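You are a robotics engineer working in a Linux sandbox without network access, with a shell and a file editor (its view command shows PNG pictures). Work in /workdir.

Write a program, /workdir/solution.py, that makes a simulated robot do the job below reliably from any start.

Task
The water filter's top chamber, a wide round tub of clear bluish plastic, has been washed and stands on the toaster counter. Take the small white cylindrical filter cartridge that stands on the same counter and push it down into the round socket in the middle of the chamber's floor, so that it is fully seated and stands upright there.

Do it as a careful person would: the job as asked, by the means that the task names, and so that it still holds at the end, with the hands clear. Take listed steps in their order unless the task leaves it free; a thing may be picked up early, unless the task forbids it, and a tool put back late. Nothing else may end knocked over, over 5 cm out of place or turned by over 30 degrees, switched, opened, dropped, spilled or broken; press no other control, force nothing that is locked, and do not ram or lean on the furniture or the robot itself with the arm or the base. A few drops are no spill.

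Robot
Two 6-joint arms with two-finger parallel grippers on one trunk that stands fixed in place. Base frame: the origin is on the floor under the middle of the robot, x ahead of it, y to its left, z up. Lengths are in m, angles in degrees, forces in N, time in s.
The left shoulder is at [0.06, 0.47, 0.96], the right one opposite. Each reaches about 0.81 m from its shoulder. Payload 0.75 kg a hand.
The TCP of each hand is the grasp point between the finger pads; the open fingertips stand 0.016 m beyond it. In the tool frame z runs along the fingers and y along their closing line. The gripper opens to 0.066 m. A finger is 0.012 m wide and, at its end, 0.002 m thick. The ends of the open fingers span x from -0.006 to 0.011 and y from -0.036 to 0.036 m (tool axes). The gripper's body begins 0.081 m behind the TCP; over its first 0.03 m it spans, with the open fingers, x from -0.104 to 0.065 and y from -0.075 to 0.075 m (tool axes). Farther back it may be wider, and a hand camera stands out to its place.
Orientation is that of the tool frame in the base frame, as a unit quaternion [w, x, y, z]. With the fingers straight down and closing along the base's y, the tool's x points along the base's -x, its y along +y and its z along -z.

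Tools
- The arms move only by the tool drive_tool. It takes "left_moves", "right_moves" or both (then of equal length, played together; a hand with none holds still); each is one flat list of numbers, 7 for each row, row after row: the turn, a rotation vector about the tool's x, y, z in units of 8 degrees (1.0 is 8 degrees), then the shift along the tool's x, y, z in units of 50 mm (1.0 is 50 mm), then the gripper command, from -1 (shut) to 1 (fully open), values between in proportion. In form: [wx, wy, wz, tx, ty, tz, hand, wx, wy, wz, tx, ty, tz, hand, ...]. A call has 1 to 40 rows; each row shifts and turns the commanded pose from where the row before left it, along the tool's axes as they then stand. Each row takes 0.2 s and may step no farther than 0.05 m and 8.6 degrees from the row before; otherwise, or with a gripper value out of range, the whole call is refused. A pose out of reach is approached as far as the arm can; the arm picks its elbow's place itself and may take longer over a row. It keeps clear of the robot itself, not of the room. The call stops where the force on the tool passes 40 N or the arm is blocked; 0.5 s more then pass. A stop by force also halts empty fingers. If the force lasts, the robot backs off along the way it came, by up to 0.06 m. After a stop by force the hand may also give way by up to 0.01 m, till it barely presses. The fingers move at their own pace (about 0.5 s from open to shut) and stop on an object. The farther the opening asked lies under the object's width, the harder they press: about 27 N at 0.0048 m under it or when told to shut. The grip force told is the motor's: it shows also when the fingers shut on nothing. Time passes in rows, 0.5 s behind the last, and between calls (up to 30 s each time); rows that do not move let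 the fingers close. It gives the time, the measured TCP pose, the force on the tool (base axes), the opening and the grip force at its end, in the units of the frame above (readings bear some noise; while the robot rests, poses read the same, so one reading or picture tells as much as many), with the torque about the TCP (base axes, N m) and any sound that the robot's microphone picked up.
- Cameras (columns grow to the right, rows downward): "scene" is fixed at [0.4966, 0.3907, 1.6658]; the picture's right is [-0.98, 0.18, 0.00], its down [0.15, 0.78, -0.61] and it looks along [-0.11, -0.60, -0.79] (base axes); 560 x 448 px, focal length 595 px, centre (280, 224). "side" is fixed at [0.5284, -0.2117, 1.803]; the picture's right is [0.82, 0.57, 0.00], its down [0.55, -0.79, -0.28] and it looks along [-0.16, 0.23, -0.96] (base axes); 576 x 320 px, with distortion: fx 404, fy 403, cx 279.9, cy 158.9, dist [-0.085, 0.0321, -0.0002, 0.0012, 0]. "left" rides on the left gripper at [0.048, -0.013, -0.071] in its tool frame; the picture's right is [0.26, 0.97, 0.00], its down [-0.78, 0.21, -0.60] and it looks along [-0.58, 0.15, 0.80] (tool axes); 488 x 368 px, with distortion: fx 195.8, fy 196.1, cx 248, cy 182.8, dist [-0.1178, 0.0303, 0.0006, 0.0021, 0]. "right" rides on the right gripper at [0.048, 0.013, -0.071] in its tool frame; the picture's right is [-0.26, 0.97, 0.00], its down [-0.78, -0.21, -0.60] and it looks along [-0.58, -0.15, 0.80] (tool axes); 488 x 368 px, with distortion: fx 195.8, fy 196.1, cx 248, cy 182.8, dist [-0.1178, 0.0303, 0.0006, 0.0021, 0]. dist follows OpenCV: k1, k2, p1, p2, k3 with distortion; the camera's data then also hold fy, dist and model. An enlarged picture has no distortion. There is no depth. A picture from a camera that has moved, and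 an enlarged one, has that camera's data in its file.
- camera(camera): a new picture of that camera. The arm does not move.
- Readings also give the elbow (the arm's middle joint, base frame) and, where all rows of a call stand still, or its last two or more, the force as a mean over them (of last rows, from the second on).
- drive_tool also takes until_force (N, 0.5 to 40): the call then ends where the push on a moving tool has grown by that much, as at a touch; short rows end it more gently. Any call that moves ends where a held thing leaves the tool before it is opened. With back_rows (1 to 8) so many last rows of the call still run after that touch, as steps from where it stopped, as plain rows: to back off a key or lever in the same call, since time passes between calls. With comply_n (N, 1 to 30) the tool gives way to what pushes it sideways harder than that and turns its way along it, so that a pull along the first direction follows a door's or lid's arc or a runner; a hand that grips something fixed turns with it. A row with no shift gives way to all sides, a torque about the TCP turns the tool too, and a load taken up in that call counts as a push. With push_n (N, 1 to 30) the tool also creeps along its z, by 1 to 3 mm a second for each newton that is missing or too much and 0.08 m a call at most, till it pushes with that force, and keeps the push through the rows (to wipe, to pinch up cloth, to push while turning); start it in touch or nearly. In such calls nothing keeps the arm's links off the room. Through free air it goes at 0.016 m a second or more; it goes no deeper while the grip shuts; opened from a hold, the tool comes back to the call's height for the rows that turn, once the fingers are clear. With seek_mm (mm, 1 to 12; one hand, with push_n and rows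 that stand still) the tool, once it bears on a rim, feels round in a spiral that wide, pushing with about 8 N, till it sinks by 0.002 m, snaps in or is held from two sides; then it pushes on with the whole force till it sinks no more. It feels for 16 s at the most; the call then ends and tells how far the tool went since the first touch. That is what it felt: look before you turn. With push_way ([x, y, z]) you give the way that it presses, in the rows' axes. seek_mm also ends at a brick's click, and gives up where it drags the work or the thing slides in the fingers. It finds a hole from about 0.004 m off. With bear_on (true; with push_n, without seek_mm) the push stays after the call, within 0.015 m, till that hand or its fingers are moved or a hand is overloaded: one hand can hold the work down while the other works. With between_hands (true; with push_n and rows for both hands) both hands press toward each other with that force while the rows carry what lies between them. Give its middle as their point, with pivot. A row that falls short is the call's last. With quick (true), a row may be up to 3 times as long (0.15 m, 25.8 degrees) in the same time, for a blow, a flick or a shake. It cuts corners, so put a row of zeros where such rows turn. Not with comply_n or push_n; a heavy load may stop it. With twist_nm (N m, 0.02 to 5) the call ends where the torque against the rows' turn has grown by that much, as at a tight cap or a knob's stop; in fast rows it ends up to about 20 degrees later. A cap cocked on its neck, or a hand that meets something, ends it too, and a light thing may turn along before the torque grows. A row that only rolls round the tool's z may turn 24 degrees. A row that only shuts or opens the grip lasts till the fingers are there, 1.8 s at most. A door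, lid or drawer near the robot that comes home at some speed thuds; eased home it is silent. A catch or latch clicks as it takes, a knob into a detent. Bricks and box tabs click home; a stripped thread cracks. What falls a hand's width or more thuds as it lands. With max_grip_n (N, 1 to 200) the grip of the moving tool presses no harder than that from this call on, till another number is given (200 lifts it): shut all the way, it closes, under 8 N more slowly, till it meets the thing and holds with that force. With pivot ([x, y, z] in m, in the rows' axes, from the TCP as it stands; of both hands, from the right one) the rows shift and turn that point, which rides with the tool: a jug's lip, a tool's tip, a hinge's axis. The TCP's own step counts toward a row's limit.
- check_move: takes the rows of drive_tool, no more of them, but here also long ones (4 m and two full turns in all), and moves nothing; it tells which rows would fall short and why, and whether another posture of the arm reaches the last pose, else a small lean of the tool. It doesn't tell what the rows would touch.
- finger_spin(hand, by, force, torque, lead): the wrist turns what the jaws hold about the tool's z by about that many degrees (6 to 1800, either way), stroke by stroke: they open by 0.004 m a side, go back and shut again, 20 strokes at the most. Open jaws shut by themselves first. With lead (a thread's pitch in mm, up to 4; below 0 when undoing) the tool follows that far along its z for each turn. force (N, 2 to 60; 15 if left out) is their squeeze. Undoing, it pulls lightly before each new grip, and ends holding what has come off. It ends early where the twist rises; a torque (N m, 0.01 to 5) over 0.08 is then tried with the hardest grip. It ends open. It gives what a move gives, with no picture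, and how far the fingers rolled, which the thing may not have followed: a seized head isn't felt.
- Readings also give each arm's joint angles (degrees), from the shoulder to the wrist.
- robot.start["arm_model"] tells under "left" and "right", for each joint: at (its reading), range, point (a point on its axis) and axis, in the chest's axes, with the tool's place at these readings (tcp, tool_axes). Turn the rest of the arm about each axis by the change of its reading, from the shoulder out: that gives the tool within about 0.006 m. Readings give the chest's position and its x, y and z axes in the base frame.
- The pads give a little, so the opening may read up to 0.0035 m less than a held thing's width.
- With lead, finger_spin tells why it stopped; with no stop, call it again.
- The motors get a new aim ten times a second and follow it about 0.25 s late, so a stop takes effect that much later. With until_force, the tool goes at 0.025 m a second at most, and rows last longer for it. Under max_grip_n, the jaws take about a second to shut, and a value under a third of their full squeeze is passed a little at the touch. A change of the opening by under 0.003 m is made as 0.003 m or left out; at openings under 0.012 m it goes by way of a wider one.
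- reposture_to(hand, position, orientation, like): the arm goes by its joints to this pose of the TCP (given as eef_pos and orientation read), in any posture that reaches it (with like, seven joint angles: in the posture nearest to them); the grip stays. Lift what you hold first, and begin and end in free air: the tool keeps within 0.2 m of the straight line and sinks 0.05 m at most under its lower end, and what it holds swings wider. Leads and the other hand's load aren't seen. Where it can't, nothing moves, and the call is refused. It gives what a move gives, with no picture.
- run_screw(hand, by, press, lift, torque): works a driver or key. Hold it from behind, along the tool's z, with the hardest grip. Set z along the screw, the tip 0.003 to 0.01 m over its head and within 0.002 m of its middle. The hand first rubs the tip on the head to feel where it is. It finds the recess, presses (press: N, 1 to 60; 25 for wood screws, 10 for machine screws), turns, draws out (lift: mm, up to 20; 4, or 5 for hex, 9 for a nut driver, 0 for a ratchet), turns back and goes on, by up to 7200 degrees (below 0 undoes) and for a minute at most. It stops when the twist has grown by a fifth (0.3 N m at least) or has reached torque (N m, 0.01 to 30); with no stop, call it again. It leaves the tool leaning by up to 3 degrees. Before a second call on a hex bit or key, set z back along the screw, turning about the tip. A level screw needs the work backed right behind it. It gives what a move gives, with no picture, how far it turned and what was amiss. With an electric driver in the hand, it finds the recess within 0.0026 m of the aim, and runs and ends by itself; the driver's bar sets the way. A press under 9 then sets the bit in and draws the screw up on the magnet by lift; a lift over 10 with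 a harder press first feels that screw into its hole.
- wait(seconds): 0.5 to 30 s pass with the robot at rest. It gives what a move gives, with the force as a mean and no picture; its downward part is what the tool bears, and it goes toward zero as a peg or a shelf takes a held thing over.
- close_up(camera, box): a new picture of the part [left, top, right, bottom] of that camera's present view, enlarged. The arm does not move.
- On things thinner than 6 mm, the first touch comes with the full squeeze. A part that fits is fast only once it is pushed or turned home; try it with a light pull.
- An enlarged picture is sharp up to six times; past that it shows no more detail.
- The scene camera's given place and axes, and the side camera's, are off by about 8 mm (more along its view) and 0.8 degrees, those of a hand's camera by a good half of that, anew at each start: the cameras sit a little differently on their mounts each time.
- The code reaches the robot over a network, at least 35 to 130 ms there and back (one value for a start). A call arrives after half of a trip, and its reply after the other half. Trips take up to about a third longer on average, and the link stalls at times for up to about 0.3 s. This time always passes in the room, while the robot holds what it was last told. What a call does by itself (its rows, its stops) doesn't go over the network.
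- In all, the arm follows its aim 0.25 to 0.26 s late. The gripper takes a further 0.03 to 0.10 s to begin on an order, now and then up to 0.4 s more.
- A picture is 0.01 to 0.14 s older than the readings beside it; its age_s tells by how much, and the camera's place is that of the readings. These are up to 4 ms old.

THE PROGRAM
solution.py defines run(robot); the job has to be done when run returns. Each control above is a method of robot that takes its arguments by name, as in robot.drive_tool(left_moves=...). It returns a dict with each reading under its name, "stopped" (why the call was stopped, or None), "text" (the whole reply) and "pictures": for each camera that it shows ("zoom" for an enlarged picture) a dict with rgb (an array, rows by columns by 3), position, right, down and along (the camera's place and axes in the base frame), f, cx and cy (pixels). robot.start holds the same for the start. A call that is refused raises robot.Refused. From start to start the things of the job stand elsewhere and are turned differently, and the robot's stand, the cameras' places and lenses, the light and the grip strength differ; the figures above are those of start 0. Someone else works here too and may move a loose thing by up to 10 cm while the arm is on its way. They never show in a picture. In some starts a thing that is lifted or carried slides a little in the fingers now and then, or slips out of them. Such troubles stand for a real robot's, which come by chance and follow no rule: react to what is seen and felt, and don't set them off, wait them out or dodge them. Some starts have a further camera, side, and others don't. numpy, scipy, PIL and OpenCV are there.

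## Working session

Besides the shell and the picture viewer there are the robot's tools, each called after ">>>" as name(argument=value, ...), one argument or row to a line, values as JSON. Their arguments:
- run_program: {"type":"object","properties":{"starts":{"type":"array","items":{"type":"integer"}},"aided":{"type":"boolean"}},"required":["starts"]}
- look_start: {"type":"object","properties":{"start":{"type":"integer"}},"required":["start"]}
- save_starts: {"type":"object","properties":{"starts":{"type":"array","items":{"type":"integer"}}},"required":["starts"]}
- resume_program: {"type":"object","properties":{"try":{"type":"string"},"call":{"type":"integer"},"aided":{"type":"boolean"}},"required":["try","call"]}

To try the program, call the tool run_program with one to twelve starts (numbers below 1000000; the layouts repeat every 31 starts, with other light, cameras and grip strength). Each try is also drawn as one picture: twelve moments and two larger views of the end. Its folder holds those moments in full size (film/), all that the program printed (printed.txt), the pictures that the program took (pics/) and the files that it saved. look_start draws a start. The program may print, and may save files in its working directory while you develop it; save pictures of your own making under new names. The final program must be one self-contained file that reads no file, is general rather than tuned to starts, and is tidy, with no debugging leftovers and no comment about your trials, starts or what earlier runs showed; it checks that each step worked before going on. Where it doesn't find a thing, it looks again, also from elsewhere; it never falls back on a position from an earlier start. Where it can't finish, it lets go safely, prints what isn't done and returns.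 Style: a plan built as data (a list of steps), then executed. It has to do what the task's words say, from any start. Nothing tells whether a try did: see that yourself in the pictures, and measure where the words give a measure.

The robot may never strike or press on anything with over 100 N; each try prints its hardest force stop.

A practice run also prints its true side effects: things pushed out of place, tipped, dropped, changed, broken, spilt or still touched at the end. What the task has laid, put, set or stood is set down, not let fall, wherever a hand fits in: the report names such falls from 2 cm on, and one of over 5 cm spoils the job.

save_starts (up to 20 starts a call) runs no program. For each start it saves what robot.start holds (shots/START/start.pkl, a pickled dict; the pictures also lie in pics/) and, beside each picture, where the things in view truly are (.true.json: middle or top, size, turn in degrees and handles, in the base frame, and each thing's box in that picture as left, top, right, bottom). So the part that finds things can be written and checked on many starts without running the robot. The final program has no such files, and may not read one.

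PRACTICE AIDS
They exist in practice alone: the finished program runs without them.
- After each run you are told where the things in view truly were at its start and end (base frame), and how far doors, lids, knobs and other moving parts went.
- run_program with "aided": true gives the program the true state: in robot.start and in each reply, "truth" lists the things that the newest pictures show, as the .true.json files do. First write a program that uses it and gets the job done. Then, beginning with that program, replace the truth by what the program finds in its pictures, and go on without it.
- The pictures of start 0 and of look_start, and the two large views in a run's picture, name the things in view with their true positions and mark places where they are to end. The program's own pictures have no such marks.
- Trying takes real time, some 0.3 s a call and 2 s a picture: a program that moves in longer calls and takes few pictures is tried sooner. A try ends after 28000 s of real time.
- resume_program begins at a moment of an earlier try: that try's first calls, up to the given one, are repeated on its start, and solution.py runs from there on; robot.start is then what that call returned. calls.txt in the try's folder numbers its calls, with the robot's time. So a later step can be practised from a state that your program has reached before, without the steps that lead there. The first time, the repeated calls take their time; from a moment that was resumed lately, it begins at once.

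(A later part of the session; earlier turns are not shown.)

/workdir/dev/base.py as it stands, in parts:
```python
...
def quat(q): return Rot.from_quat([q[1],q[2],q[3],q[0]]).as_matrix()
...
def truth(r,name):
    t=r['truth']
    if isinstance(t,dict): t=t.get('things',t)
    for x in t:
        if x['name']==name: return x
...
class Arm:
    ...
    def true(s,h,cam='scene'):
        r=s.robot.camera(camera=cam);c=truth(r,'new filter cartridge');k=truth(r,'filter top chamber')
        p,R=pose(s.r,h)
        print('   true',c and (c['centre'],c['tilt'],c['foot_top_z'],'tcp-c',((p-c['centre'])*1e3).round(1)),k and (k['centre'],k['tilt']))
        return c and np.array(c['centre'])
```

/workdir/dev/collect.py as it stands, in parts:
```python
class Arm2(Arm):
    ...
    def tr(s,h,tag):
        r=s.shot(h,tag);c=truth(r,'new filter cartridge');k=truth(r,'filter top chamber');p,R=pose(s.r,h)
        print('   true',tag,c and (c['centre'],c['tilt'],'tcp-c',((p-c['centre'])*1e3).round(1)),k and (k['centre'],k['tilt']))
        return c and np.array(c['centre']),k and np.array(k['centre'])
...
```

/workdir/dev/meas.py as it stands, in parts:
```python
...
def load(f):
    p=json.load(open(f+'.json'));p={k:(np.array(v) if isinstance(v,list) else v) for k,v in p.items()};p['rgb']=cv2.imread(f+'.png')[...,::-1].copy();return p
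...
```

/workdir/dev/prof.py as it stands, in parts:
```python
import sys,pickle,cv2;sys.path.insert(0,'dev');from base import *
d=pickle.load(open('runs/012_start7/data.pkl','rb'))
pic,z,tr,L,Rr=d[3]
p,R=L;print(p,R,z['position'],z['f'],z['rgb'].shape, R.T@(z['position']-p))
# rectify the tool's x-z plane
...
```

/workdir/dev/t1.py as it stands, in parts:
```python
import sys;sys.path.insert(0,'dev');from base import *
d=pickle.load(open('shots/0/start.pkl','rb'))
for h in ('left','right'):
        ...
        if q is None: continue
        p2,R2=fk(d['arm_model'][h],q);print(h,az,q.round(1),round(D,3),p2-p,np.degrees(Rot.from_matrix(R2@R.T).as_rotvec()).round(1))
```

View /workdir/m.png

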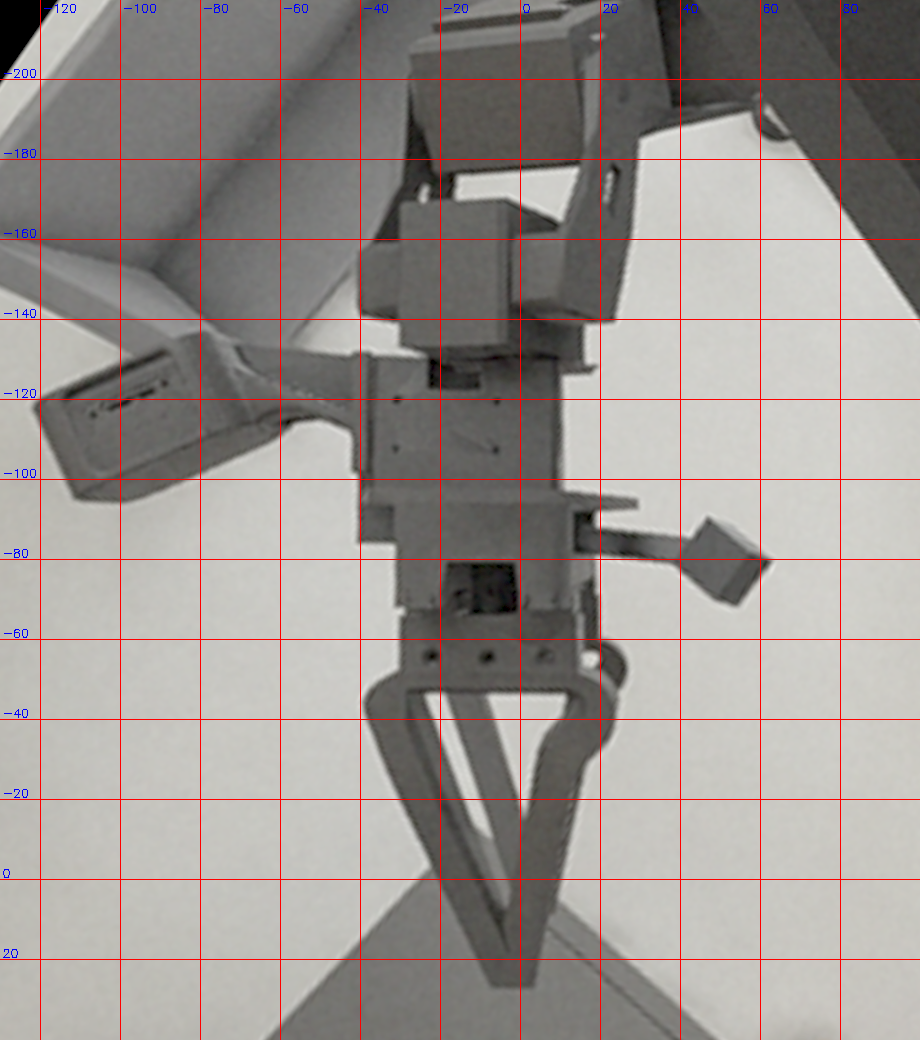

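```bash
cd /workdir; cat > dev/prof2.py <<'E'
import sys,pickle,cv2;sys.path.insert(0,'dev');from base import *
d=pickle.load(open('runs/012_start7/data.pkl','rb'))
pic,z,tr,L,Rr=d[0]
c=np.array(truth({'truth':tr},'new filter cartridge')['centre']);print(c,z['position'],z['f'],z['cx'],z['cy'],np.linalg.norm(c-z['position']))
im=cv2.resize(z['rgb'][:,180:450],None,fx=3,fy=3,interpolation=cv2.INTER_CUBIC)
for x in range(0,270,20):
    cv2.line(im,(x*3,0),(x*3,8),(255,0,0),1);cv2.putText(im,'%d'%(x+180),(x*3+2,20),0,0.4,(0,0,255))
for x in range(0,372,20):
    cv2.line(im,(0,x*3),(8,x*3),(255,0,0),1);cv2.putText(im,'%d'%x,(10,x*3+4),0,0.4,(0,0,255))
cv2.imwrite('m.png',im[...,::-1])
ims=[]
for s in (0,2,6,13):
    D=pickle.load(open('runs/011_start%d/data.pkl'%s,'rb'))
    print(s,[(x['tag']) for x in D['shots'] if x.get('box')])
    for t in ('near','close','at'):
        ims+= [x['pic']['rgb'] for x in D['shots'] if x.get('box') and x['tag']==t][-1:]
while len(ims)%3: ims.append(ims[0]*0)
cv2.imwrite('m2.png',np.vstack([np.hstack(ims[i:i+3]) for i in range(0,len(ims),3)])[...,::-1])
import json,glob
for s in range(20):
    T={}
    for f in glob.glob('shots/%d/pics/*.true.json'%s):
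        for t in json.load(open(f))['things']: T[t['name']]=t
    k=np.array(T['filter top chamber']['centre']);c=np.array(T['new filter cartridge']['centre'])
    print(s,k[:2],(c-k)[:2],T['filter top chamber']['size'],T['new filter cartridge']['size'],T['new filter cartridge']['yaw'])
S=pickle.load(open('shots/0/start.pkl','rb'));print(S['arm_model']['right']['range'],S['arm_model']['left']['range'])
E
python dev/prof2.py
```

```text
[ 0.569 -0.171  0.947] [ 0.4185 -0.2249  0.9702] 611.5 224.6 287.2 0.16153544502678038
0 ['near', 'near', 'near', 'close', 'at', 'held', 'outside']
2 ['near', 'close', 'at', 'held', 'outside']
6 ['near', 'close', 'at', 'held', 'outside', 'open', 'up', 'away']
13 ['near', 'close', 'at', 'held']
0 [0.56 0.06] [-0.072 -0.223] [0.192, 0.192, 0.09] [0.044, 0.044, 0.075] -91.0Traceback (most recent call last):
  File "/workdir/dev/prof2.py", line 24, in <module>
    k=np.array(T['filter top chamber']['centre']);c=np.array(T['new filter cartridge']['centre'])
               ~^^^^^^^^^^^^^^^^^^^^^^
KeyError: 'filter top chamber'
```

View /workdir/m.png

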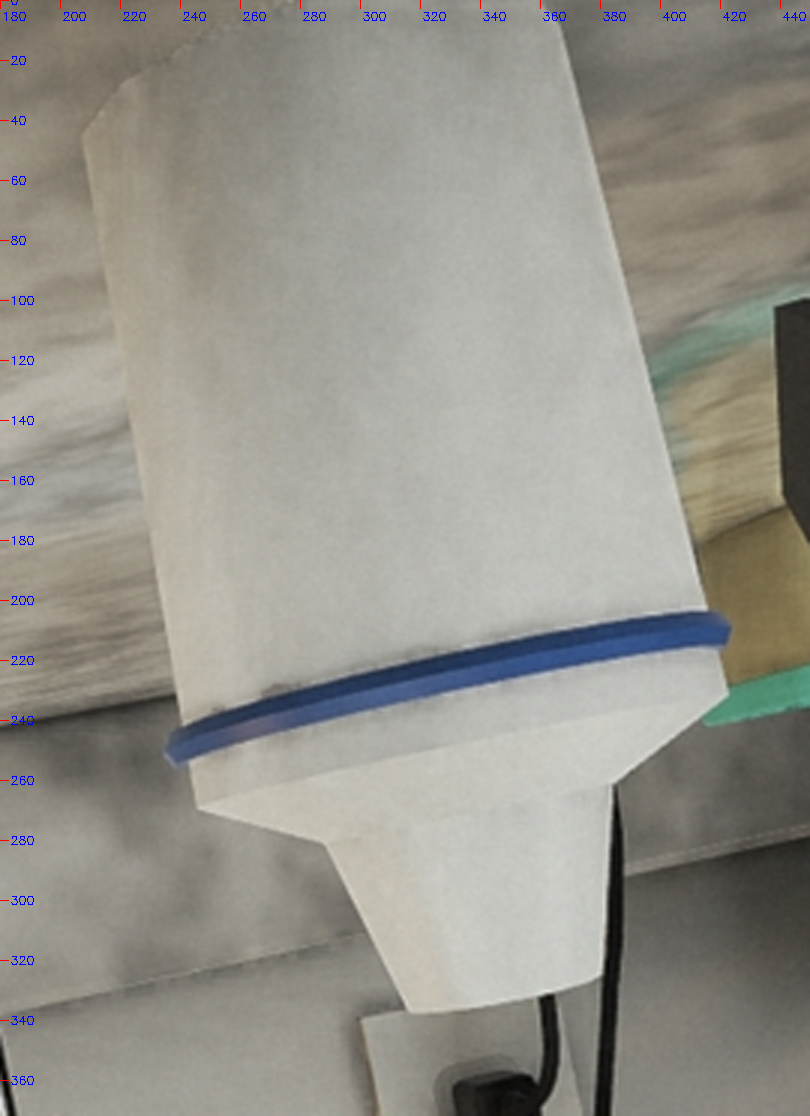

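View /workdir/m2.png

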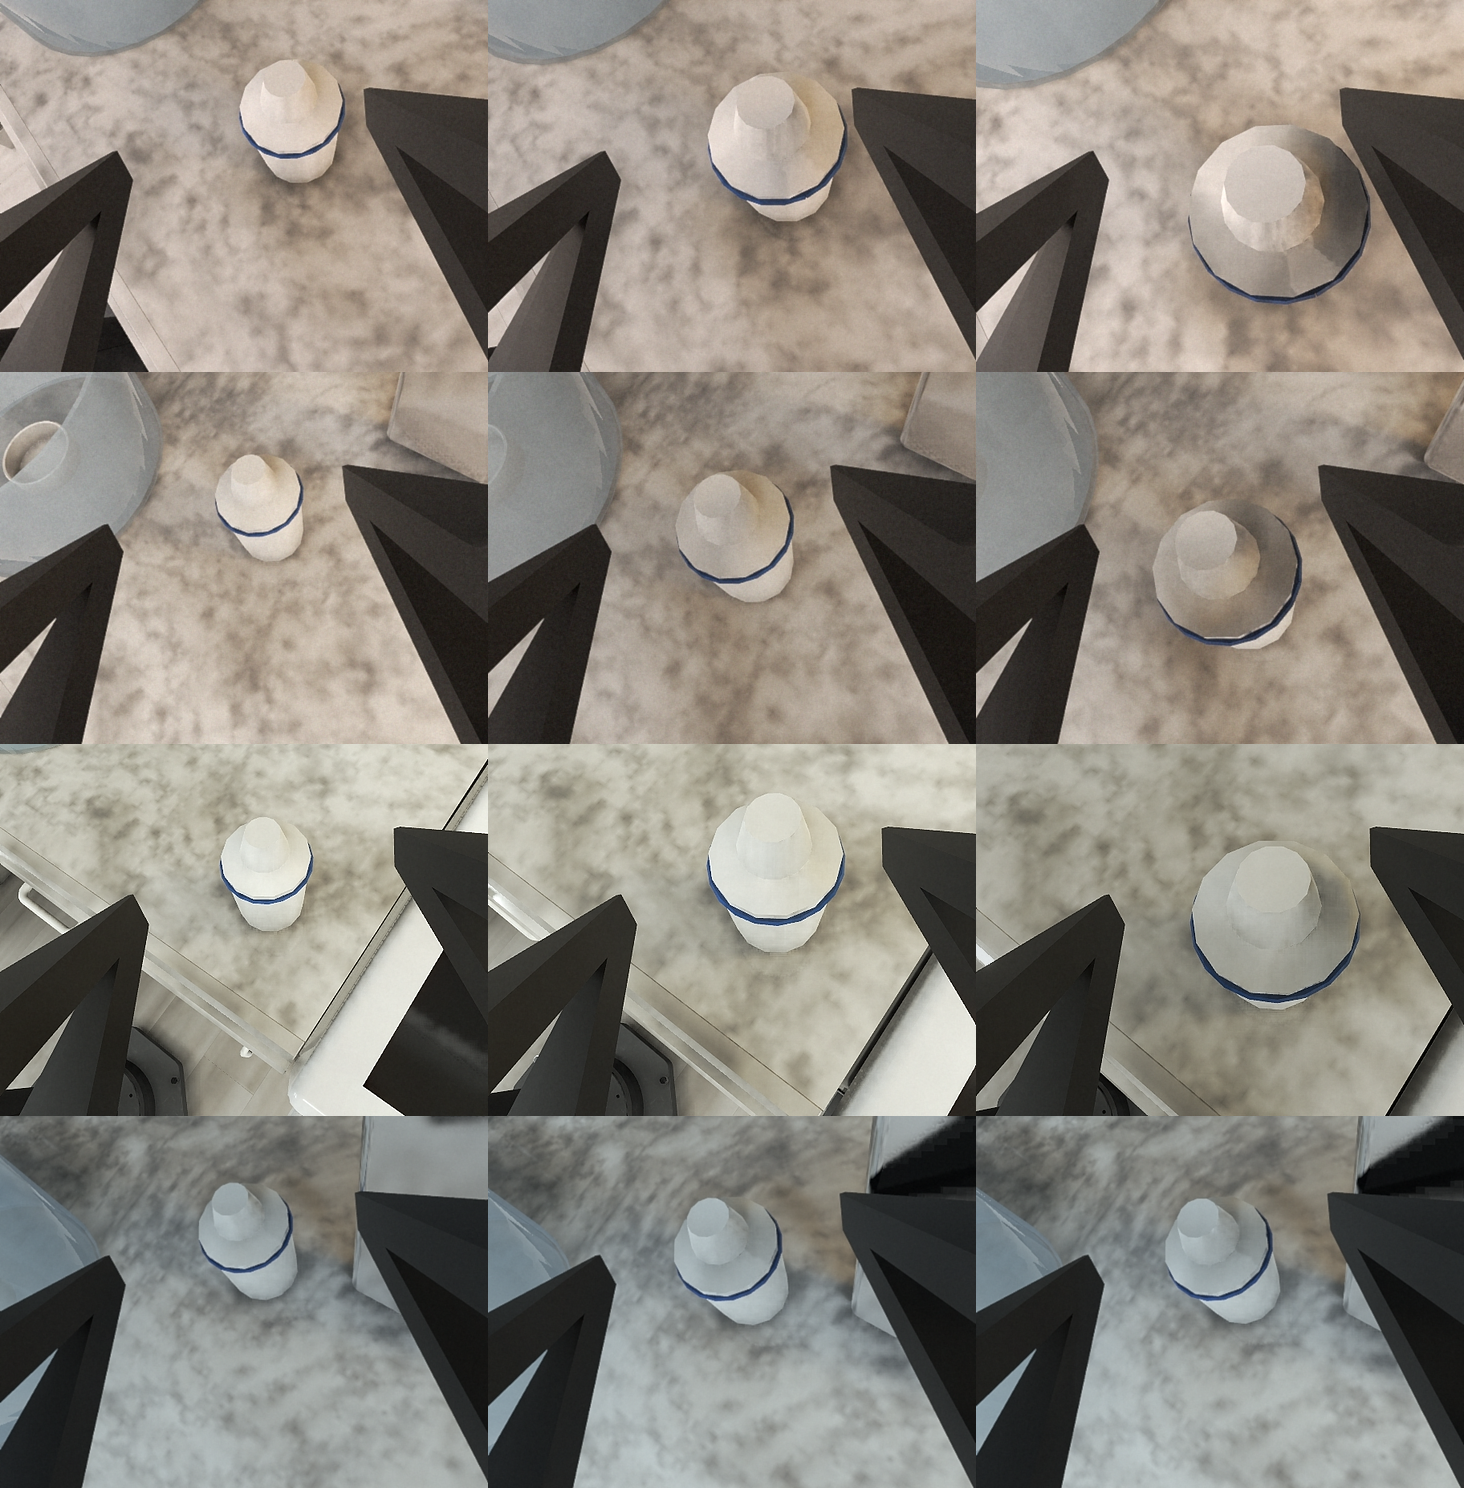

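```bash
cd /workdir; cat > dev/prof3.py <<'E'
import sys,pickle,cv2;sys.path.insert(0,'dev');from base import *
from scipy.optimize import least_squares
d=pickle.load(open('runs/012_start7/data.pkl','rb'))
z=d[0][1]
L=np.array([(207.7,45.7),(240,242.3),(235,250),(243,254.3),(246,269),(288.7,281),(316.7,336.7)])
Rr=np.array([(416,203.3),(423.7,209),(419.7,216),(422.7,231),(384.3,261.7),(380.7,324)])
def ray(p,uv): 
    v=p['along']+np.outer((uv[:,0]-p['cx'])/p['f'],p['right'])+np.outer((uv[:,1]-p['cy'])/p['f'],p['down']);return v
def f(x,out=False):
    c=np.array([x[0],x[1],0.95]);R=Rot.from_rotvec([x[2],x[3],0]).as_matrix();ax=R[:,2]
    n=z['position']-c;n-=ax*(n@ax);D=np.linalg.norm(n);n/=D;s=np.cross(ax,n)
    def bp(uv):
        v=ray(z,uv);t=((c-z['position'])@n)/(v@n);P=z['position']+t[:,None]*v-c
        r=P@s;k=1/(1+(r/D)**2);return r*np.sqrt(k),P@ax*k+(1-k)*((z['position']-c)@ax)
    a,za=bp(L);b,zb=bp(Rr);b0,zb0=bp(np.array([[365,0.]]))
    if out: print(a*1e3,(za-za[0])*1e3,b*1e3,(zb-za[0])*1e3,b0*1e3,(zb0-za[0])*1e3,sep='\n')
    return np.r_[(a[1:]+b),(za[1:]-zb)*0.3,(za[-1]+zb[-1])/2-za[0]-0.075,x[2]*1e-3,x[3]*1e-3]
s=least_squares(f,[0.569,-0.171,0,0],x_scale=[1e-3,1e-3,1e-2,1e-2]);print(s.x);f(s.x,1)
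D=pickle.load(open('runs/011_start0/data.pkl','rb'))
x=[x for x in D['shots'] if x.get('box') and x['tag']=='near'][-1];p,R=x['pose'];pic=x['pic']
print(x['w'],R.T@(pic['position']-p))
for uv,y in (([(118,152),(132,180),(85,372),(0,212)],-0.033),([(365,89),(366,122),(488,358),(488,100)],0.033)):
    v=ray(pic,np.array(uv,float))@R;o=R.T@(pic['position']-p);print((o+v*((y-o[1])/v[:,1])[:,None])*1e3)
import json,glob
for s in range(20):
    T={}
    for f in glob.glob('shots/%d/pics/*.true.json'%s)+glob.glob('shots/%d/pics/*.true.json'%(s+31)):
        for t in json.load(open(f))['things']: T[t['name']]=t
    try:
        k=np.array(T.get('filter cartridge socket',{}).get('top') or T['filter top chamber']['centre']);c=np.array(T['new filter cartridge']['centre'])
        print(s,k[:2],(c-k)[:2],T['new filter cartridge']['size'],T['new filter cartridge']['yaw'])
    except KeyError as e: print(s,e,list(T))
S=pickle.load(open('shots/0/start.pkl','rb'));print(S['arm_model']['right']['range'],S['arm_model']['left']['range'])
E
python dev/prof3.py
```

```text
[ 0.5525 -0.1579  0.02   -0.041 ]
[19.2765 21.1215 22.6739 20.9891 20.9867 11.4935  7.6386]
[ 0.     49.1271 50.7367 52.1217 55.7521 60.6142 75.0622]
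[-21.0373 -22.4045 -21.2364 -21.1807 -11.4065  -7.6379]
[49.1768 50.8813 52.2194 55.7288 60.7483 74.9326]
[-19.5649]
[-0.1387]
0.066 [ 0.0473  0.0133 -0.0712]
[[  6.5939 -33.      15.4011]
 [ -2.4689 -33.      14.7602]
 [-10.8923 -33.     -35.9042]
 [ 21.3334 -33.     -26.8612]]
[[  6.4726  33.      17.1238]
 [ -3.6272  33.      18.8886]
 [ -8.5353  33.     -43.9666]
 [ 26.6554  33.     -35.9521]]
0 [0.56 0.06] [-0.072 -0.223] [0.044, 0.044, 0.075] -91.0
1 [0.56 0.01] [ 0.028 -0.291] [0.044, 0.044, 0.075] 131.0
2 [0.56 0.01] [ 0.054 -0.18 ] [0.044, 0.044, 0.075] -64.0
3 [0.56 0.01] [-0.092 -0.144] [0.044, 0.044, 0.075] 79.0
4 [0.56 0.06] [-0.055 -0.22 ] [0.044, 0.044, 0.075] 70.0
5 [0.66 0.11] [ 0.021 -0.265] [0.044, 0.044, 0.075] -147.0
6 [0.56 0.01] [-0.074 -0.294] [0.044, 0.044, 0.075] 109.0
7 [0.56 0.01] [ 0.009 -0.181] [0.044, 0.044, 0.075] 4.0
8 [0.56 0.06] [ 0.049 -0.285] [0.044, 0.044, 0.075] -179.0
9 [0.61 0.01] [-0.022 -0.198] [0.044, 0.044, 0.075] 149.0
10 [0.56 0.01] [-0.107 -0.145] [0.044, 0.044, 0.075] 58.0
11 [0.61 0.01] [-0.055 -0.161] [0.044, 0.044, 0.075] 78.0
12 [0.56 0.01] [ 0.088 -0.193] [0.044, 0.044, 0.075] -159.0
13 [ 0.51 -0.04] [ 0.131 -0.152] [0.044, 0.044, 0.075] 25.0
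14 [0.61 0.16] [-0.041 -0.286] [0.044, 0.044, 0.075] -97.0
15 [ 0.51 -0.04] [-0.012 -0.274] [0.044, 0.044, 0.075] -52.0
16 [0.56 0.01] [ 0.091 -0.186] [0.044, 0.044, 0.075] -15.0
17 [0.56 0.01] [ 0.036 -0.235] [0.044, 0.044, 0.075] 165.0
18 [0.56 0.06] [-0.057 -0.167] [0.044, 0.044, 0.075] 158.0
19 [0.61 0.01] [-0.065 -0.184] [0.044, 0.044, 0.075] 137.0
[[-175.0, 175.0], [-104.0, 70.0], [0.0, 0.0], [2.0, 178.0], [-175.0, 175.0], [-105.0, 126.0], [-175.0, 175.0]] [[-175.0, 175.0], [-104.0, 70.0], [0.0, 0.0], [2.0, 178.0], [-175.0, 175.0], [-105.0, 126.0], [-175.0, 175.0]]
```

```bash
cd /workdir; cat > dev/vis.py <<'E'
import cv2
import numpy as np
from scipy.spatial.transform import Rotation

UP = np.array([0.0, 0.0, 1.0])

# Cartridge: (radius, height) of its foot, seal, shoulder, knob base and knob top.
PROFILE = np.array([[0.0197, 0.0], [0.0228, 0.0508], [0.0214, 0.0557],
                    [0.0116, 0.0607], [0.0077, 0.075]])
FACETS = 14
# Finger: (x, distance outward from its pad, z) in the tool frame.
FINGER = np.array([[-0.0095, 0.0, -0.040], [-0.003, 0.0, 0.0165], [0.007, 0.0, 0.0165],
                   [0.007, 0.002, 0.0165], [0.028, 0.022, -0.040]])


def turn(vector):
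    return Rotation.from_rotvec(vector).as_matrix()


def unit(v):
    return v / np.maximum(np.linalg.norm(v, axis=-1, keepdims=True), 1e-12)


def circle(radius, height, angles):
    return np.stack(np.broadcast_arrays(radius * np.cos(angles), radius * np.sin(angles), height), -1)


class View:
    """A picture with its camera, and the part of it that the fingers leave free."""

    def __init__(self, picture):
        self.rgb = picture['rgb']
        self.eye = np.array(picture['position'], float)
        self.axes = np.column_stack([picture[k] for k in ('right', 'down', 'along')])
        self.focal = np.array([picture['f'], picture.get('fy', picture['f'])])
        self.middle = np.array([picture['cx'], picture['cy']]) - 0.5
        self.dist = picture.get('dist', np.zeros(5))
        self.log = cv2.GaussianBlur(np.log(self.rgb.astype(np.float32) + 25), (0, 0), 0.9)
        self.free = np.ones(self.rgb.shape[:2], np.float32)

    def project(self, points):
        local = (points - self.eye) @ self.axes
        x, y = np.moveaxis(local[..., :2] / np.maximum(local[..., 2:], 1e-3), -1, 0)
        k1, k2, p1, p2, k3 = self.dist
        r2 = np.minimum(x * x + y * y, 4)
        scale = 1 + r2 * (k1 + r2 * (k2 + r2 * k3))
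        bent = [x * scale + 2 * p1 * x * y + p2 * (r2 + 2 * x * x),
                y * scale + 2 * p2 * x * y + p1 * (r2 + 2 * y * y)]
        return self.middle + self.focal * np.stack(bent, -1)

    def ray(self, pixels):
        lens = np.array([[self.focal[0], 0, self.middle[0]], [0, self.focal[1], self.middle[1]], [0, 0, 1]])
        flat = cv2.undistortPoints(np.reshape(pixels, (-1, 1, 2)).astype(float), lens, np.array(self.dist, float))[:, 0]
        return unit(np.column_stack([flat, np.ones(len(flat))]) @ self.axes.T)


def sample(image, pixels, border=cv2.BORDER_CONSTANT):
    grid = np.clip(pixels, -1e4, 1e4).astype(np.float32).reshape(-1, pixels.shape[-2], 2)
    parts = [cv2.remap(image, grid[i:i + 30000], None, cv2.INTER_LINEAR, borderMode=border)
             for i in range(0, len(grid), 30000)]
    return np.concatenate(parts).reshape(pixels.shape[:-1] + image.shape[2:])
E
python - <<'E'
import pickle,numpy as np
D=pickle.load(open('/workdir/runs/011_start0/data.pkl','rb'))
for x in D['shots'][:4]:
    print(x['tag'],{k:v for k,v in x['pic'].items() if k!='rgb'})
E
cat runs/011_start0/pics/008_zoom.json
```

```text
scene {'position': array([0.4966, 0.3907, 1.6658]), 'right': array([-0.9828,  0.1847,  0.    ]), 'down': array([ 0.1459,  0.7765, -0.6129]), 'along': array([-0.1132, -0.6024, -0.7901]), 'f': 1665.5, 'cx': 520.8, 'cy': 184.8, 'age_s': 0.106}
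far {'position': array([ 0.4043, -0.3126,  1.1847]), 'right': array([ 0.7203, -0.6578, -0.22  ]), 'down': array([-0.6918, -0.6589, -0.2951]), 'along': array([ 0.0491,  0.3648, -0.9298]), 'f': 195.8, 'cx': 248.0, 'cy': 182.8, 'fy': 196.1, 'dist': array([-0.1178,  0.0303,  0.0006,  0.0021,  0.    ]), 'model': 'radial', 'age_s': 0.101}
near {'position': array([ 0.4406, -0.251 ,  1.1229]), 'right': array([ 0.71  , -0.6714, -0.2126]), 'down': array([-0.7001, -0.6404, -0.3158]), 'along': array([ 0.0758,  0.3731, -0.9247]), 'f': 195.8, 'cx': 248.0, 'cy': 182.8, 'fy': 196.1, 'dist': array([-0.1178,  0.0303,  0.0006,  0.0021,  0.    ]), 'model': 'radial', 'age_s': 0.093}
near {'position': array([ 0.4407, -0.2508,  1.1228]), 'right': array([ 0.7097, -0.6716, -0.2129]), 'down': array([-0.7004, -0.6399, -0.316 ]), 'along': array([ 0.0759,  0.3735, -0.9245]), 'f': 371.1, 'cx': 245.3, 'cy': 191.2, 'age_s': 0.103}
{"position": [0.4407, -0.2508, 1.1228], "right": [0.7097, -0.6716, -0.2129], "down": [-0.7004, -0.6399, -0.316], "along": [0.0759, 0.3735, -0.9245], "f": 371.1, "cx": 245.3, "cy": 191.2, "age_s": 0.103}
```

```bash
cd /workdir; cat >> dev/vis.py <<'E'


class Edges:
    """Points on the edges of a model, in its own frame.

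    tint is the change of colour from inside to outside, or zero where any change counts."""

    def __init__(self):
        self.parts = []

    def add(self, name, starts, ends, inside, tint=(0, 0, 0), weight=1.0, steps=3):
        share = (np.arange(steps)[:, None, None] + 0.5) / steps
        points = (starts + share * (ends - starts)).reshape(-1, 3)
        count = len(points)
        self.parts.append((points, np.tile(unit(ends - starts), (steps, 1)),
                           np.broadcast_to(inside, (steps, len(starts), 3)).reshape(-1, 3),
                           np.tile(np.array(tint, float), (count, 1)), np.full(count, weight), np.full(count, name)))

    def seen(self, test=None):
        columns = [np.concatenate(column) for column in zip(*self.parts)]
        keep = test(columns[0], columns[5]) if test else slice(None)
        self.points, self.tangent, self.inside, self.tint, self.weight, self.name = (c[keep] for c in columns)
        return self


def cartridge_edges(eye):
    """The edges of the cartridge that show from eye (given in its frame)."""
    angles = np.arange(FACETS) * 2 * np.pi / FACETS
    rings = [circle(radius, height, angles) for radius, height in PROFILE]
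    edges = Edges()
    for level, name, tint, weight in ((0, 'foot', (0, 0, 0), 0.7), (1, 'seal', (1, 0.5, 0), 1.0),
                                      (2, 'shoulder', (0, 0, 0), 0.7), (4, 'knob', (0, 0, 0), 1.0)):
        edges.add(name, rings[level], np.roll(rings[level], -1, 0), PROFILE[level, 1] * UP, tint, weight)
    under_seal = circle(PROFILE[2, 0], PROFILE[1, 1] - 0.002, angles)
    for low, high in ((rings[0], under_seal), (rings[3], rings[4])):
        facing = np.sum(np.cross(np.roll(low, -1, 0) - low, high - low) * (eye - low), 1) > 0
        outline = facing != np.roll(facing, 1)
        if outline.any():
            edges.add('side', low[outline], high[outline], high[0, 2] * UP, weight=0.7, steps=6)

    def unhidden(points, names):
        path = points[:, None] + np.geomspace(0.002, 0.08, 30)[:, None] * unit(eye - points)[:, None]
        width = np.interp(path[..., 2], [0, 0.049, *PROFILE[1:, 1]], [PROFILE[0, 0], PROFILE[2, 0], *PROFILE[1:, 0]], 0, 0)
        clear = ~(np.hypot(path[..., 0], path[..., 1]) < 0.972 * width).any(1)
        far_side = np.sum(unit(points[:, :2]) * unit(eye - points)[:, :2], 1) < -0.22 * unit(eye - points)[:, 2]
        return clear & ((names != 'shoulder') | far_side) & ((names != 'seal') | ~far_side)

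    return edges.seen(unhidden)


def match_edges(view, edges, place, axes, reach):
    """Looks across each model edge for the picture's edge: its pixel, the normal and a strength."""
    pixels = view.project(place + edges.points @ axes.T)
    along = unit(view.project(place + (edges.points + 1e-4 * edges.tangent) @ axes.T) - pixels)
    normal = along[:, ::-1] * [1, -1]
    normal *= np.where(np.sum(normal * (pixels - view.project(place + edges.inside @ axes.T)), 1) < 0, -1, 1)[:, None]
    steps = np.arange(-int(reach) - 2, int(reach) + 3)
    line = pixels[:, None] + steps[:, None] * normal[:, None]
    colours = np.mean([sample(view.log, line + k * along[:, None], cv2.BORDER_REPLICATE) for k in (-1.5, 0, 1.5)], 0)
    change = (colours[:, 2:] - colours[:, :-2]) / 2
    signed = np.einsum('nsc,nc->ns', change, unit(edges.tint))
    response = np.where(edges.tint.any(1)[:, None], np.maximum(signed, 0), np.linalg.norm(change, axis=2))
    free = sample(view.free, line) > 0.99
    left, mid, right = response[:, :-2], response[:, 1:-1], response[:, 2:]
    peak = (mid >= left) & (mid > right) & free[:, 2:-2]
    best = np.argmax(peak * np.sqrt(mid) * np.exp(-0.5 * (steps[2:-2] / reach) ** 2), 1)
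    left, mid, right, peak = (a[np.arange(len(best)), best] for a in (left, mid, right, peak))
    offset = steps[2:-2][best] + 0.5 * (left - right) / np.minimum(left - 2 * mid + right, -1e-9) * peak
    shown = free[:, len(steps) // 2]
    return pixels + offset[:, None] * normal, normal, mid * peak * shown, shown


class Fit:
    """The pose of a model that best lays its edges on those of a picture.

    spread is how far the pose may be from the guess: three lengths and three angles (degrees) about pivot."""

    def __init__(self, view, model, place, axes, spread, reaches, pivot=np.zeros(3)):
        spread = np.r_[spread[:3], np.radians(spread[3:])]
        centre = place + axes @ pivot

        def posed(x):
            turned = turn(x[3:] * spread[3:]) @ axes
            return centre + x[:3] * spread[:3] - turned @ pivot, turned

        def misfit(x):
            place, axes = posed(x)
            return np.sum((view.project(place + edges.points @ axes.T) - found) * normal, 1)

        x = np.zeros(6)
        for reach in reaches:
            self.place, self.axes = posed(x)
            edges = model((view.eye - self.place) @ self.axes)
            found, normal, strength, shown = match_edges(view, edges, self.place, self.axes, reach)
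            trust = edges.weight * np.minimum(strength / 0.03, 1)
            for _ in range(4):
                error = misfit(x)
                slope = np.column_stack([(misfit(x + 1e-3 * e) - error) / 1e-3 for e in np.eye(6)])
                weight = trust / (1 + (error / (0.35 * reach)) ** 2) / (0.5 * reach) ** 2
                x -= np.linalg.solve((slope.T * weight) @ slope + np.eye(6), (slope.T * weight) @ error + x)
        self.place, self.axes = posed(x)
        self.up = self.axes[:, 2]
        self.names = edges.name[shown]
        self.hits = ((np.abs(misfit(x)) < 1.2) & (strength > 0.012))[shown]
        self.debug = (edges, found, normal, strength, shown, misfit(x))

    def share(self, *names):
        """The share of the named edges' visible points that lie on an edge of the picture."""
        chosen = np.isin(self.names, names) if names else np.ones(len(self.names), bool)
        return self.hits[chosen].sum() / max(chosen.sum(), 10)


def seal_image(view, width):
    """Bright where a thin dark blue line of about that width (px) runs."""
    size = 2 * int(np.ceil(width + 1.5)) + 1
    kernel = cv2.getStructuringElement(cv2.MORPH_ELLIPSE, (size, size))
    blue = cv2.morphologyEx(view.log[..., 2] - view.log[..., 0], cv2.MORPH_TOPHAT, kernel)
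    dark = cv2.morphologyEx(view.log[..., 0], cv2.MORPH_BLACKHAT, kernel)
    return np.sqrt(np.clip(np.minimum(2 * blue, dark) - 0.05, 0, 0.5)) * view.free


def seal_guesses(view, places, count=3):
    """The places (of the foot) that best fit the blue seal of an upright cartridge, with their scores."""
    distance = np.linalg.norm(places + PROFILE[1, 1] * UP - view.eye, axis=1)
    scale = view.focal[0] / np.median(distance)
    image = cv2.GaussianBlur(seal_image(view, 0.003 * scale), (0, 0), 0.0007 * scale)
    bearing = np.arctan2(*(view.eye - places)[:, 1::-1].T)
    angles = bearing[:, None] + np.radians(np.linspace(-85, 85, 18))
    on, within, beyond = (sample(image, view.project(places[:, None] + circle(radius, PROFILE[1, 1], angles)))
                          for radius in (0.0220, 0.0160, 0.0290))
    score = np.mean(on - 0.5 * (within + beyond), 1)
    guesses = []
    for _ in range(count):
        best = np.argmax(score)
        guesses.append((score[best], places[best]))
        score[np.linalg.norm(places - places[best], axis=1) < 0.03] = -1
    return guesses


def grid(middle, spans, steps):
    lines = [np.arange(-round(s / d), round(s / d) + 1) * d for s, d in zip(spans, steps)]
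    return middle + np.stack(np.meshgrid(*lines), -1).reshape(-1, 3)


def fit_cartridge(view, place, up=UP, tilt=5.0):
    scale = view.focal[0] / np.linalg.norm(place + PROFILE[1, 1] * UP - view.eye)
    reaches = np.maximum(scale * np.array([0.003, 0.002, 0.0012, 0.0008, 0.0005]), 2)
    fits = [Fit(view, cartridge_edges, place, turn(np.cross(UP, up)) @ turn(spin * UP), [0.01, 0.01, 0.01, tilt, tilt, 15],
                reaches, PROFILE[1, 1] * UP) for spin in np.arange(3) * 2 * np.pi / FACETS / 3]
    return max(fits, key=Fit.share)
E
cat > dev/tv.py <<'E'
import sys,pickle,time;sys.path.insert(0,'dev')
from vis import *
from base import truth,quat
np.set_printoptions(precision=1,suppress=True,linewidth=200)
def overlay(view,fits,k=2,crop=None):
    im=cv2.resize(view.rgb,None,fx=k,fy=k,interpolation=cv2.INTER_CUBIC)
    for f in fits:
        e,found,n,st,sh,err=f.debug
        uv=(view.project(f.place+e.points@f.axes.T)+0.5)*k
        for q,s,h in zip(uv,sh,(np.abs(err)<1.2)&(st>0.012)):
            if s: cv2.circle(im,(int(q[0]),int(q[1])),1,(0,255,0) if h else (255,0,0),-1)
    if crop:
        c=uv.mean(0).astype(int);im=np.pad(im,((crop,crop),(crop,crop),(0,0)));c=np.clip(c,0,[im.shape[1]-2*crop,im.shape[0]-2*crop]);im=im[c[1]:c[1]+2*crop,c[0]:c[0]+2*crop]
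    return im
def sheet(ims,cols,out='m.png',w=None):
    if w: ims=[cv2.resize(i,(w,int(w*i.shape[0]/i.shape[1])),interpolation=cv2.INTER_AREA) for i in ims]
    H=max(i.shape[0] for i in ims);W=max(i.shape[1] for i in ims);ims=[np.pad(i,((0,H-i.shape[0]),(0,W-i.shape[1]),(0,0))) for i in ims]
    while len(ims)%cols: ims.append(ims[0]*0)
    cv2.imwrite(out,np.vstack([np.hstack(ims[i:i+cols]) for i in range(0,len(ims),cols)])[...,::-1])
if __name__=='__main__':
    ims=[]
    for s in (0,2,6,13):
        D=pickle.load(open('runs/011_start%d/data.pkl'%s,'rb'))
        for x in D['shots']:
            if x['tag'] not in ('far','near','close','at'): continue
            v=View(x['pic']);c=np.array(truth(x,'new filter cartridge')['centre']);c[2]=0.91;t=time.time()
            g=seal_guesses(v,grid(c,[0.04,0.04,0.018],[0.002,0.002,0.006]))
            f=fit_cartridge(v,g[0][1])
            print(s,x['tag'],'zoom' if x['box'] else '    ',['%.2f'%a for a,b in g],(g[0][1]-c)*1e3,(f.place+0.05*f.up-c-0.05*UP)*1e3,np.degrees(f.up[:2]),'%.2f %.2f %.2f %.2f'%(f.share(),f.share('seal'),f.share('knob'),time.time()-t))
            if x['box']: ims.append(overlay(v,[f],2,180 ))
    sheet(ims,4)
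E
python dev/tv.py
```

```text
0 far      ['0.30', '0.28', '0.03'] [16. -8. 18.] [ 11.6 -14.7  29.3] [-3.9 -4.8] 0.80 0.78 0.76 0.16
0 near      ['0.43', '0.36', '0.06'] [-18. -20.  12.] [-21.  -21.4  18.1] [-3.  -3.3] 0.87 0.77 0.90 0.12
0 near zoom ['0.59', '0.49', '0.07'] [  6. -20.  12.] [  2.4 -21.9  19.3] [-3.5 -3. ] 0.91 0.95 0.00 0.13
0 near      ['0.40', '0.07', '0.06'] [ 10. -12.   6.] [  7.2 -16.5  18.5] [-2.7 -3. ] 0.91 0.86 0.90 0.15
0 near zoom ['0.55', '0.41', '0.08'] [  8. -14.  12.] [  7.2 -16.   17.8] [-2.7 -2.9] 0.90 1.00 0.81 0.14
0 near      ['0.44', '0.35', '0.06'] [  8. -16.  18.] [  7.4 -15.9  18.3] [-2.6 -3.1] 0.89 0.83 0.83 0.14
0 near zoom ['0.53', '0.11', '0.08'] [ 10. -12.   6.] [  7.7 -15.3  17.8] [-2.7 -3. ] 0.90 1.00 0.79 0.13
0 close      ['0.46', '0.35', '0.09'] [  6. -16.  12.] [  5.5 -15.9  14.9] [-2.3 -2.4] 0.88 0.95 0.79 0.13
0 close zoom ['0.50', '0.10', '0.09'] [  6. -14.   6.] [  5.4 -15.6  14.2] [-2.4 -2.4] 0.87 0.91 0.79 0.13
0 at      ['0.37', '0.11', '0.09'] [  4. -14.   6.] [  3.9 -14.4  11.8] [-1.6 -1.9] 0.91 1.00 0.81 0.13
0 at zoom ['0.44', '0.29', '0.11'] [  4. -14.  12.] [  3.9 -14.5  11.9] [-2.  -1.8] 0.92 0.90 0.95 0.14
2 far      ['0.29', '0.25', '0.03'] [  0.   8. -12.] [-5.7 -1.7  5.5] [-1.7 -2.6] 0.90 0.87 0.90 0.15
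2 near      ['0.36', '0.05', '0.03'] [-2.  4. -6.] [-4.2 -0.2  3.7] [-1.3 -1.5] 0.90 0.91 0.88 0.13
2 near zoom ['0.54', '0.39', '0.08'] [  0.   6. -12.] [-3.1  0.8  1.7] [-1.  -1.2] 0.90 1.00 0.81 0.13
2 close      ['0.39', '0.35', '0.05'] [  0.   6. -18.] [ -1.1   5.7 -16.7] [-0.3  0. ] 0.49 0.52 0.38 0.12
2 close zoom ['0.50', '0.09', '0.07'] [-2.  2. -6.] [-2.5  0.9 -0. ] [-0.6 -0.9] 0.87 1.00 0.83 0.13
2 at      ['0.44', '0.12', '0.09'] [-2.  2.  0.] [-2.   1.7 -1.2] [-0.2 -0.5] 0.89 0.95 0.88 0.12
2 at zoom ['0.52', '0.11', '0.11'] [-2.  2.  0.] [-2.   1.7 -1.2] [-0.5 -0.7] 0.95 1.00 0.98 0.15
6 far      ['0.46', '0.41', '0.05'] [ 2.  6. 12.] [-3.1  0.8 22. ] [-0.9 -6.7] 0.80 1.00 0.64 0.14
6 near      ['0.49', '0.08', '0.08'] [6. 2. 0.] [ 2.9 -1.9 10.7] [ 1.3 -5.2] 0.94 0.96 0.90 0.12
6 near zoom ['0.54', '0.10', '0.09'] [6. 2. 0.] [ 3.  -2.  10.5] [ 1.4 -5.4] 0.85 1.00 0.67 0.12
6 close      ['0.53', '0.11', '0.10'] [ 8. -6.  6.] [ 6.7 -5.9  8.5] [ 1.5 -5. ] 0.91 1.00 0.81 0.12
6 close zoom ['0.54', '0.11', '0.10'] [ 8. -6.  6.] [ 6.7 -6.1  8.6] [ 1.5 -5.1] 0.84 0.90 0.81 0.13
6 at      ['0.44', '0.38', '0.13'] [ 8. -8. 12.] [ 8.4 -7.3  7.8] [ 1.6 -4.7] 0.85 0.95 0.83 0.13
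6 at zoom ['0.45', '0.36', '0.13'] [ 8. -8. 12.] [ 8.3 -7.2  7.8] [ 1.8 -4.8] 0.83 0.90 0.83 0.15
13 far      ['0.31', '0.29', '0.03'] [  2.  10. -18.] [-6.6 -1.5  3.6] [-1.7 -0.6] 0.91 0.79 0.95 0.12
13 near      ['0.42', '0.04', '0.04'] [-4.  8. -6.] [-5.5  4.1  3.1] [-1.4 -0.2] 0.91 1.00 0.95 0.12
13 near zoom ['0.57', '0.06', '0.06'] [-4.  6.  0.] [-5.   4.8  1.8] [-1.3  0.2] 0.91 1.00 0.90 0.13
13 close      ['0.42', '0.35', '0.04'] [ -2.  14. -18.] [-4.3  8.7 -6.4] [-2.6  0.8] 0.57 0.73 0.36 0.14
13 close zoom ['0.49', '0.07', '0.05'] [-4.  6.  0.] [-4.3  6.2  0.8] [-1.1  0.3] 0.90 0.95 0.93 0.14
13 at      ['0.41', '0.05', '0.05'] [-4.  6.  0.] [-4.4  5.4  2.1] [-1.3 -0.1] 0.88 0.95 0.88 0.15
13 at zoom ['0.53', '0.08', '0.07'] [-4.  6.  0.] [-4.2  5.9  1.1] [-1.1  0.2] 0.89 0.95 0.86 0.16
```

View /workdir/m.png

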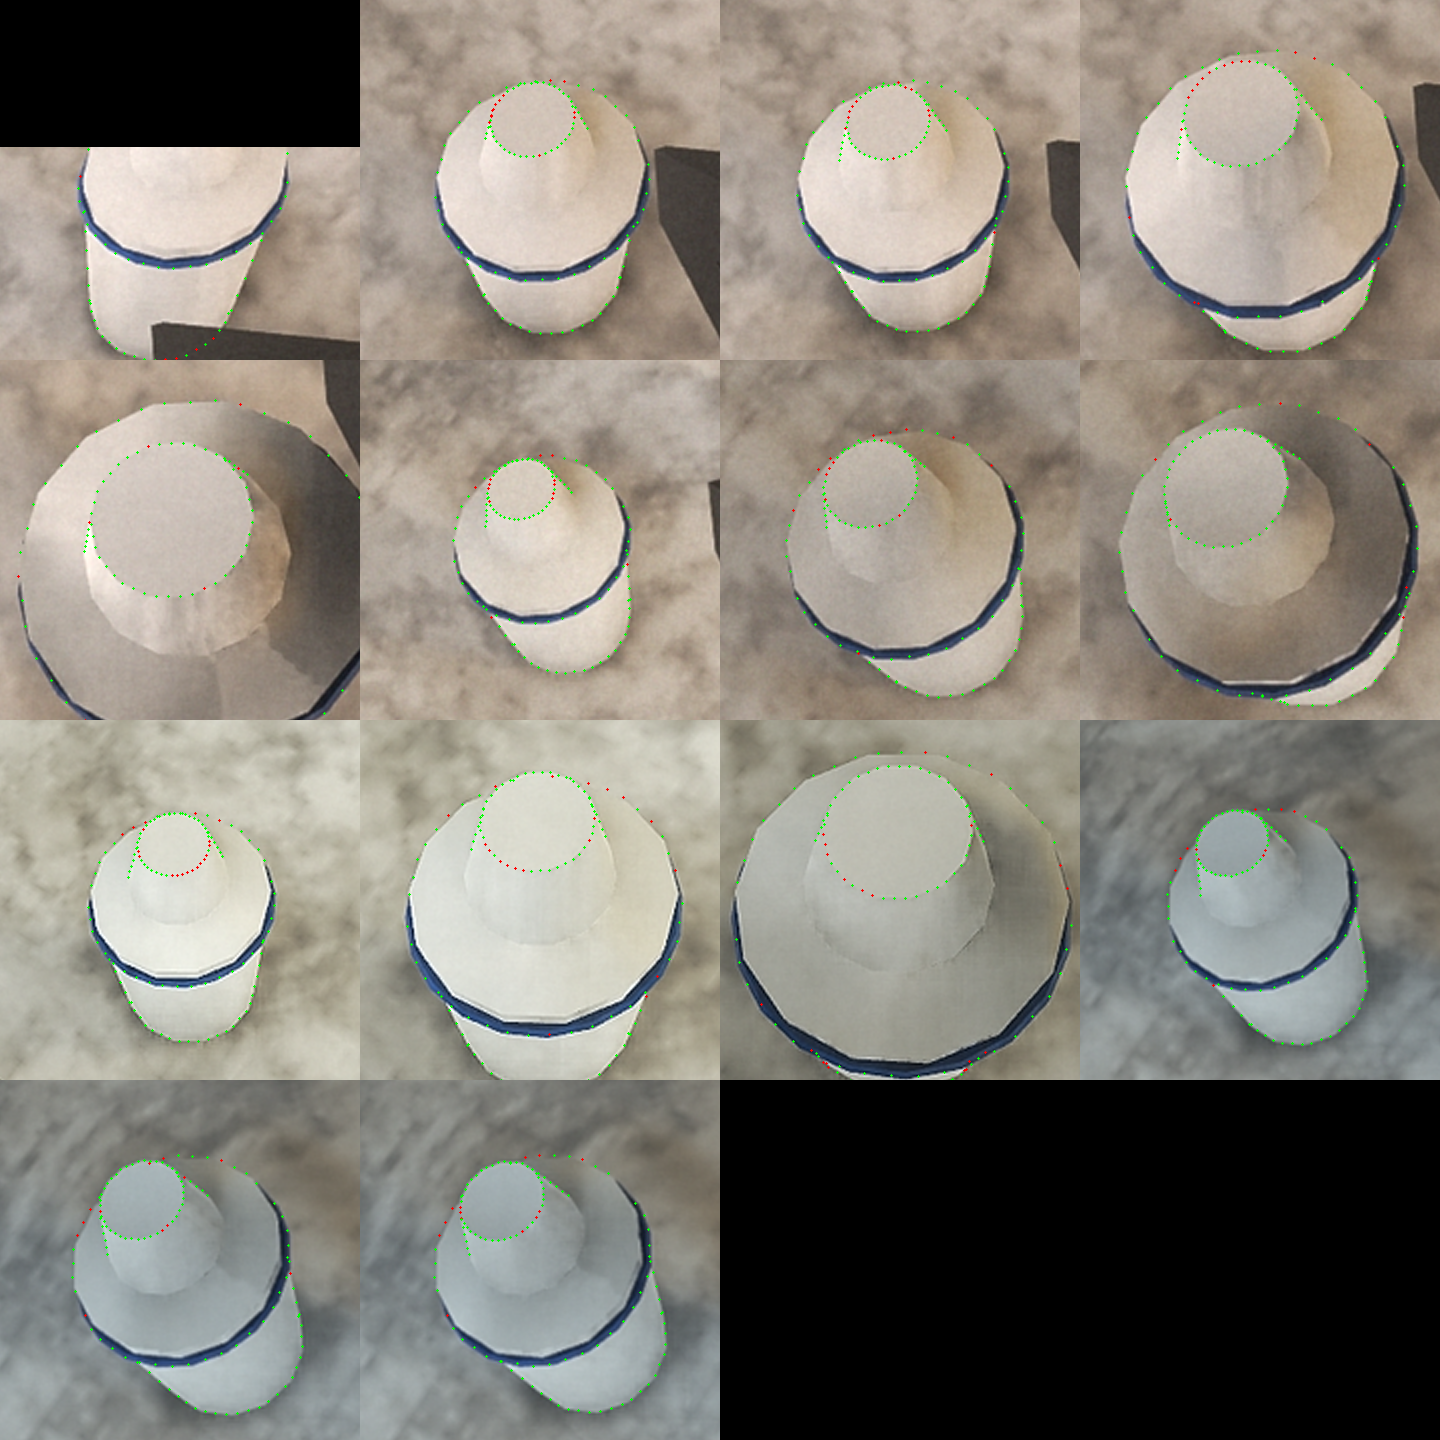

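```bash
cd /workdir; cat > dev/tf.py <<'E'
import sys,pickle,time;sys.path.insert(0,'dev')
from tv import *
import vis
# corners per picture, by line fits: mean over starts
ims=[]
for h in ('right','left'):
    acc=[]
    for s in list(range(20))+list(range(31,51)):
        S=pickle.load(open('shots/%d/start.pkl'%s,'rb'));v=View(S['pictures'][h]);p=np.array(S[h+'_eef_pos']);R=quat(S[h+'_orientation'])
        if s<3: print(h,s,R.T@(v.eye-p)*1e3,v.focal,v.middle,v.dist*100,v.rgb.shape,S[h+'_gripper_width']*1e3)
        k=4000;out=[]
        for y in (-0.033,0.033):
            X,Z=np.meshgrid(np.arange(-0.03,0.04,1/k),np.arange(0.03,-0.05,-1/k))
            P=p+X[...,None]*R[:,0]+Z[...,None]*R[:,2]+y*R[:,1]
            out.append(sample(v.rgb,v.project(P)))
        acc.append(np.hstack(out))
    acc=np.array(acc,float)
    m=np.median(acc,0);m=(255*(m/255)**0.6).astype(np.uint8)
    for x in range(0,560,40): cv2.line(m,(x,0),(x,8),(255,0,0))
    for z in range(0,320,40): cv2.line(m,(0,z),(8,z),(255,0,0))
    ims.append(cv2.resize(m,None,fx=2,fy=2))
sheet(ims,1)
E
python dev/tf.py
```

```text
right 0 [ 48.4  11.9 -71. ] [195.8 196.1] [247.5 182.3] [-11.8   3.    0.1   0.2   0. ] (368, 488, 3) 66.0
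right 1 [ 47.6  12.2 -70.2] [195.8 196.1] [247.5 182.3] [-11.8   3.    0.1   0.2   0. ] (368, 488, 3) 65.9
right 2 [ 47.9  11.2 -70.6] [195.8 196.1] [247.5 182.3] [-11.8   3.    0.1   0.2   0. ] (368, 488, 3) 66.0
left 0 [ 48.1 -12.6 -70.7] [195.8 196.1] [247.5 182.3] [-11.8   3.    0.1   0.2   0. ] (368, 488, 3) 66.0
left 1 [ 47.6 -12.6 -70.4] [195.8 196.1] [247.5 182.3] [-11.8   3.    0.1   0.2   0. ] (368, 488, 3) 65.9
left 2 [ 47.7 -12.5 -70. ] [195.8 196.1] [247.5 182.3] [-11.8   3.    0.1   0.2   0. ] (368, 488, 3) 66.0
```

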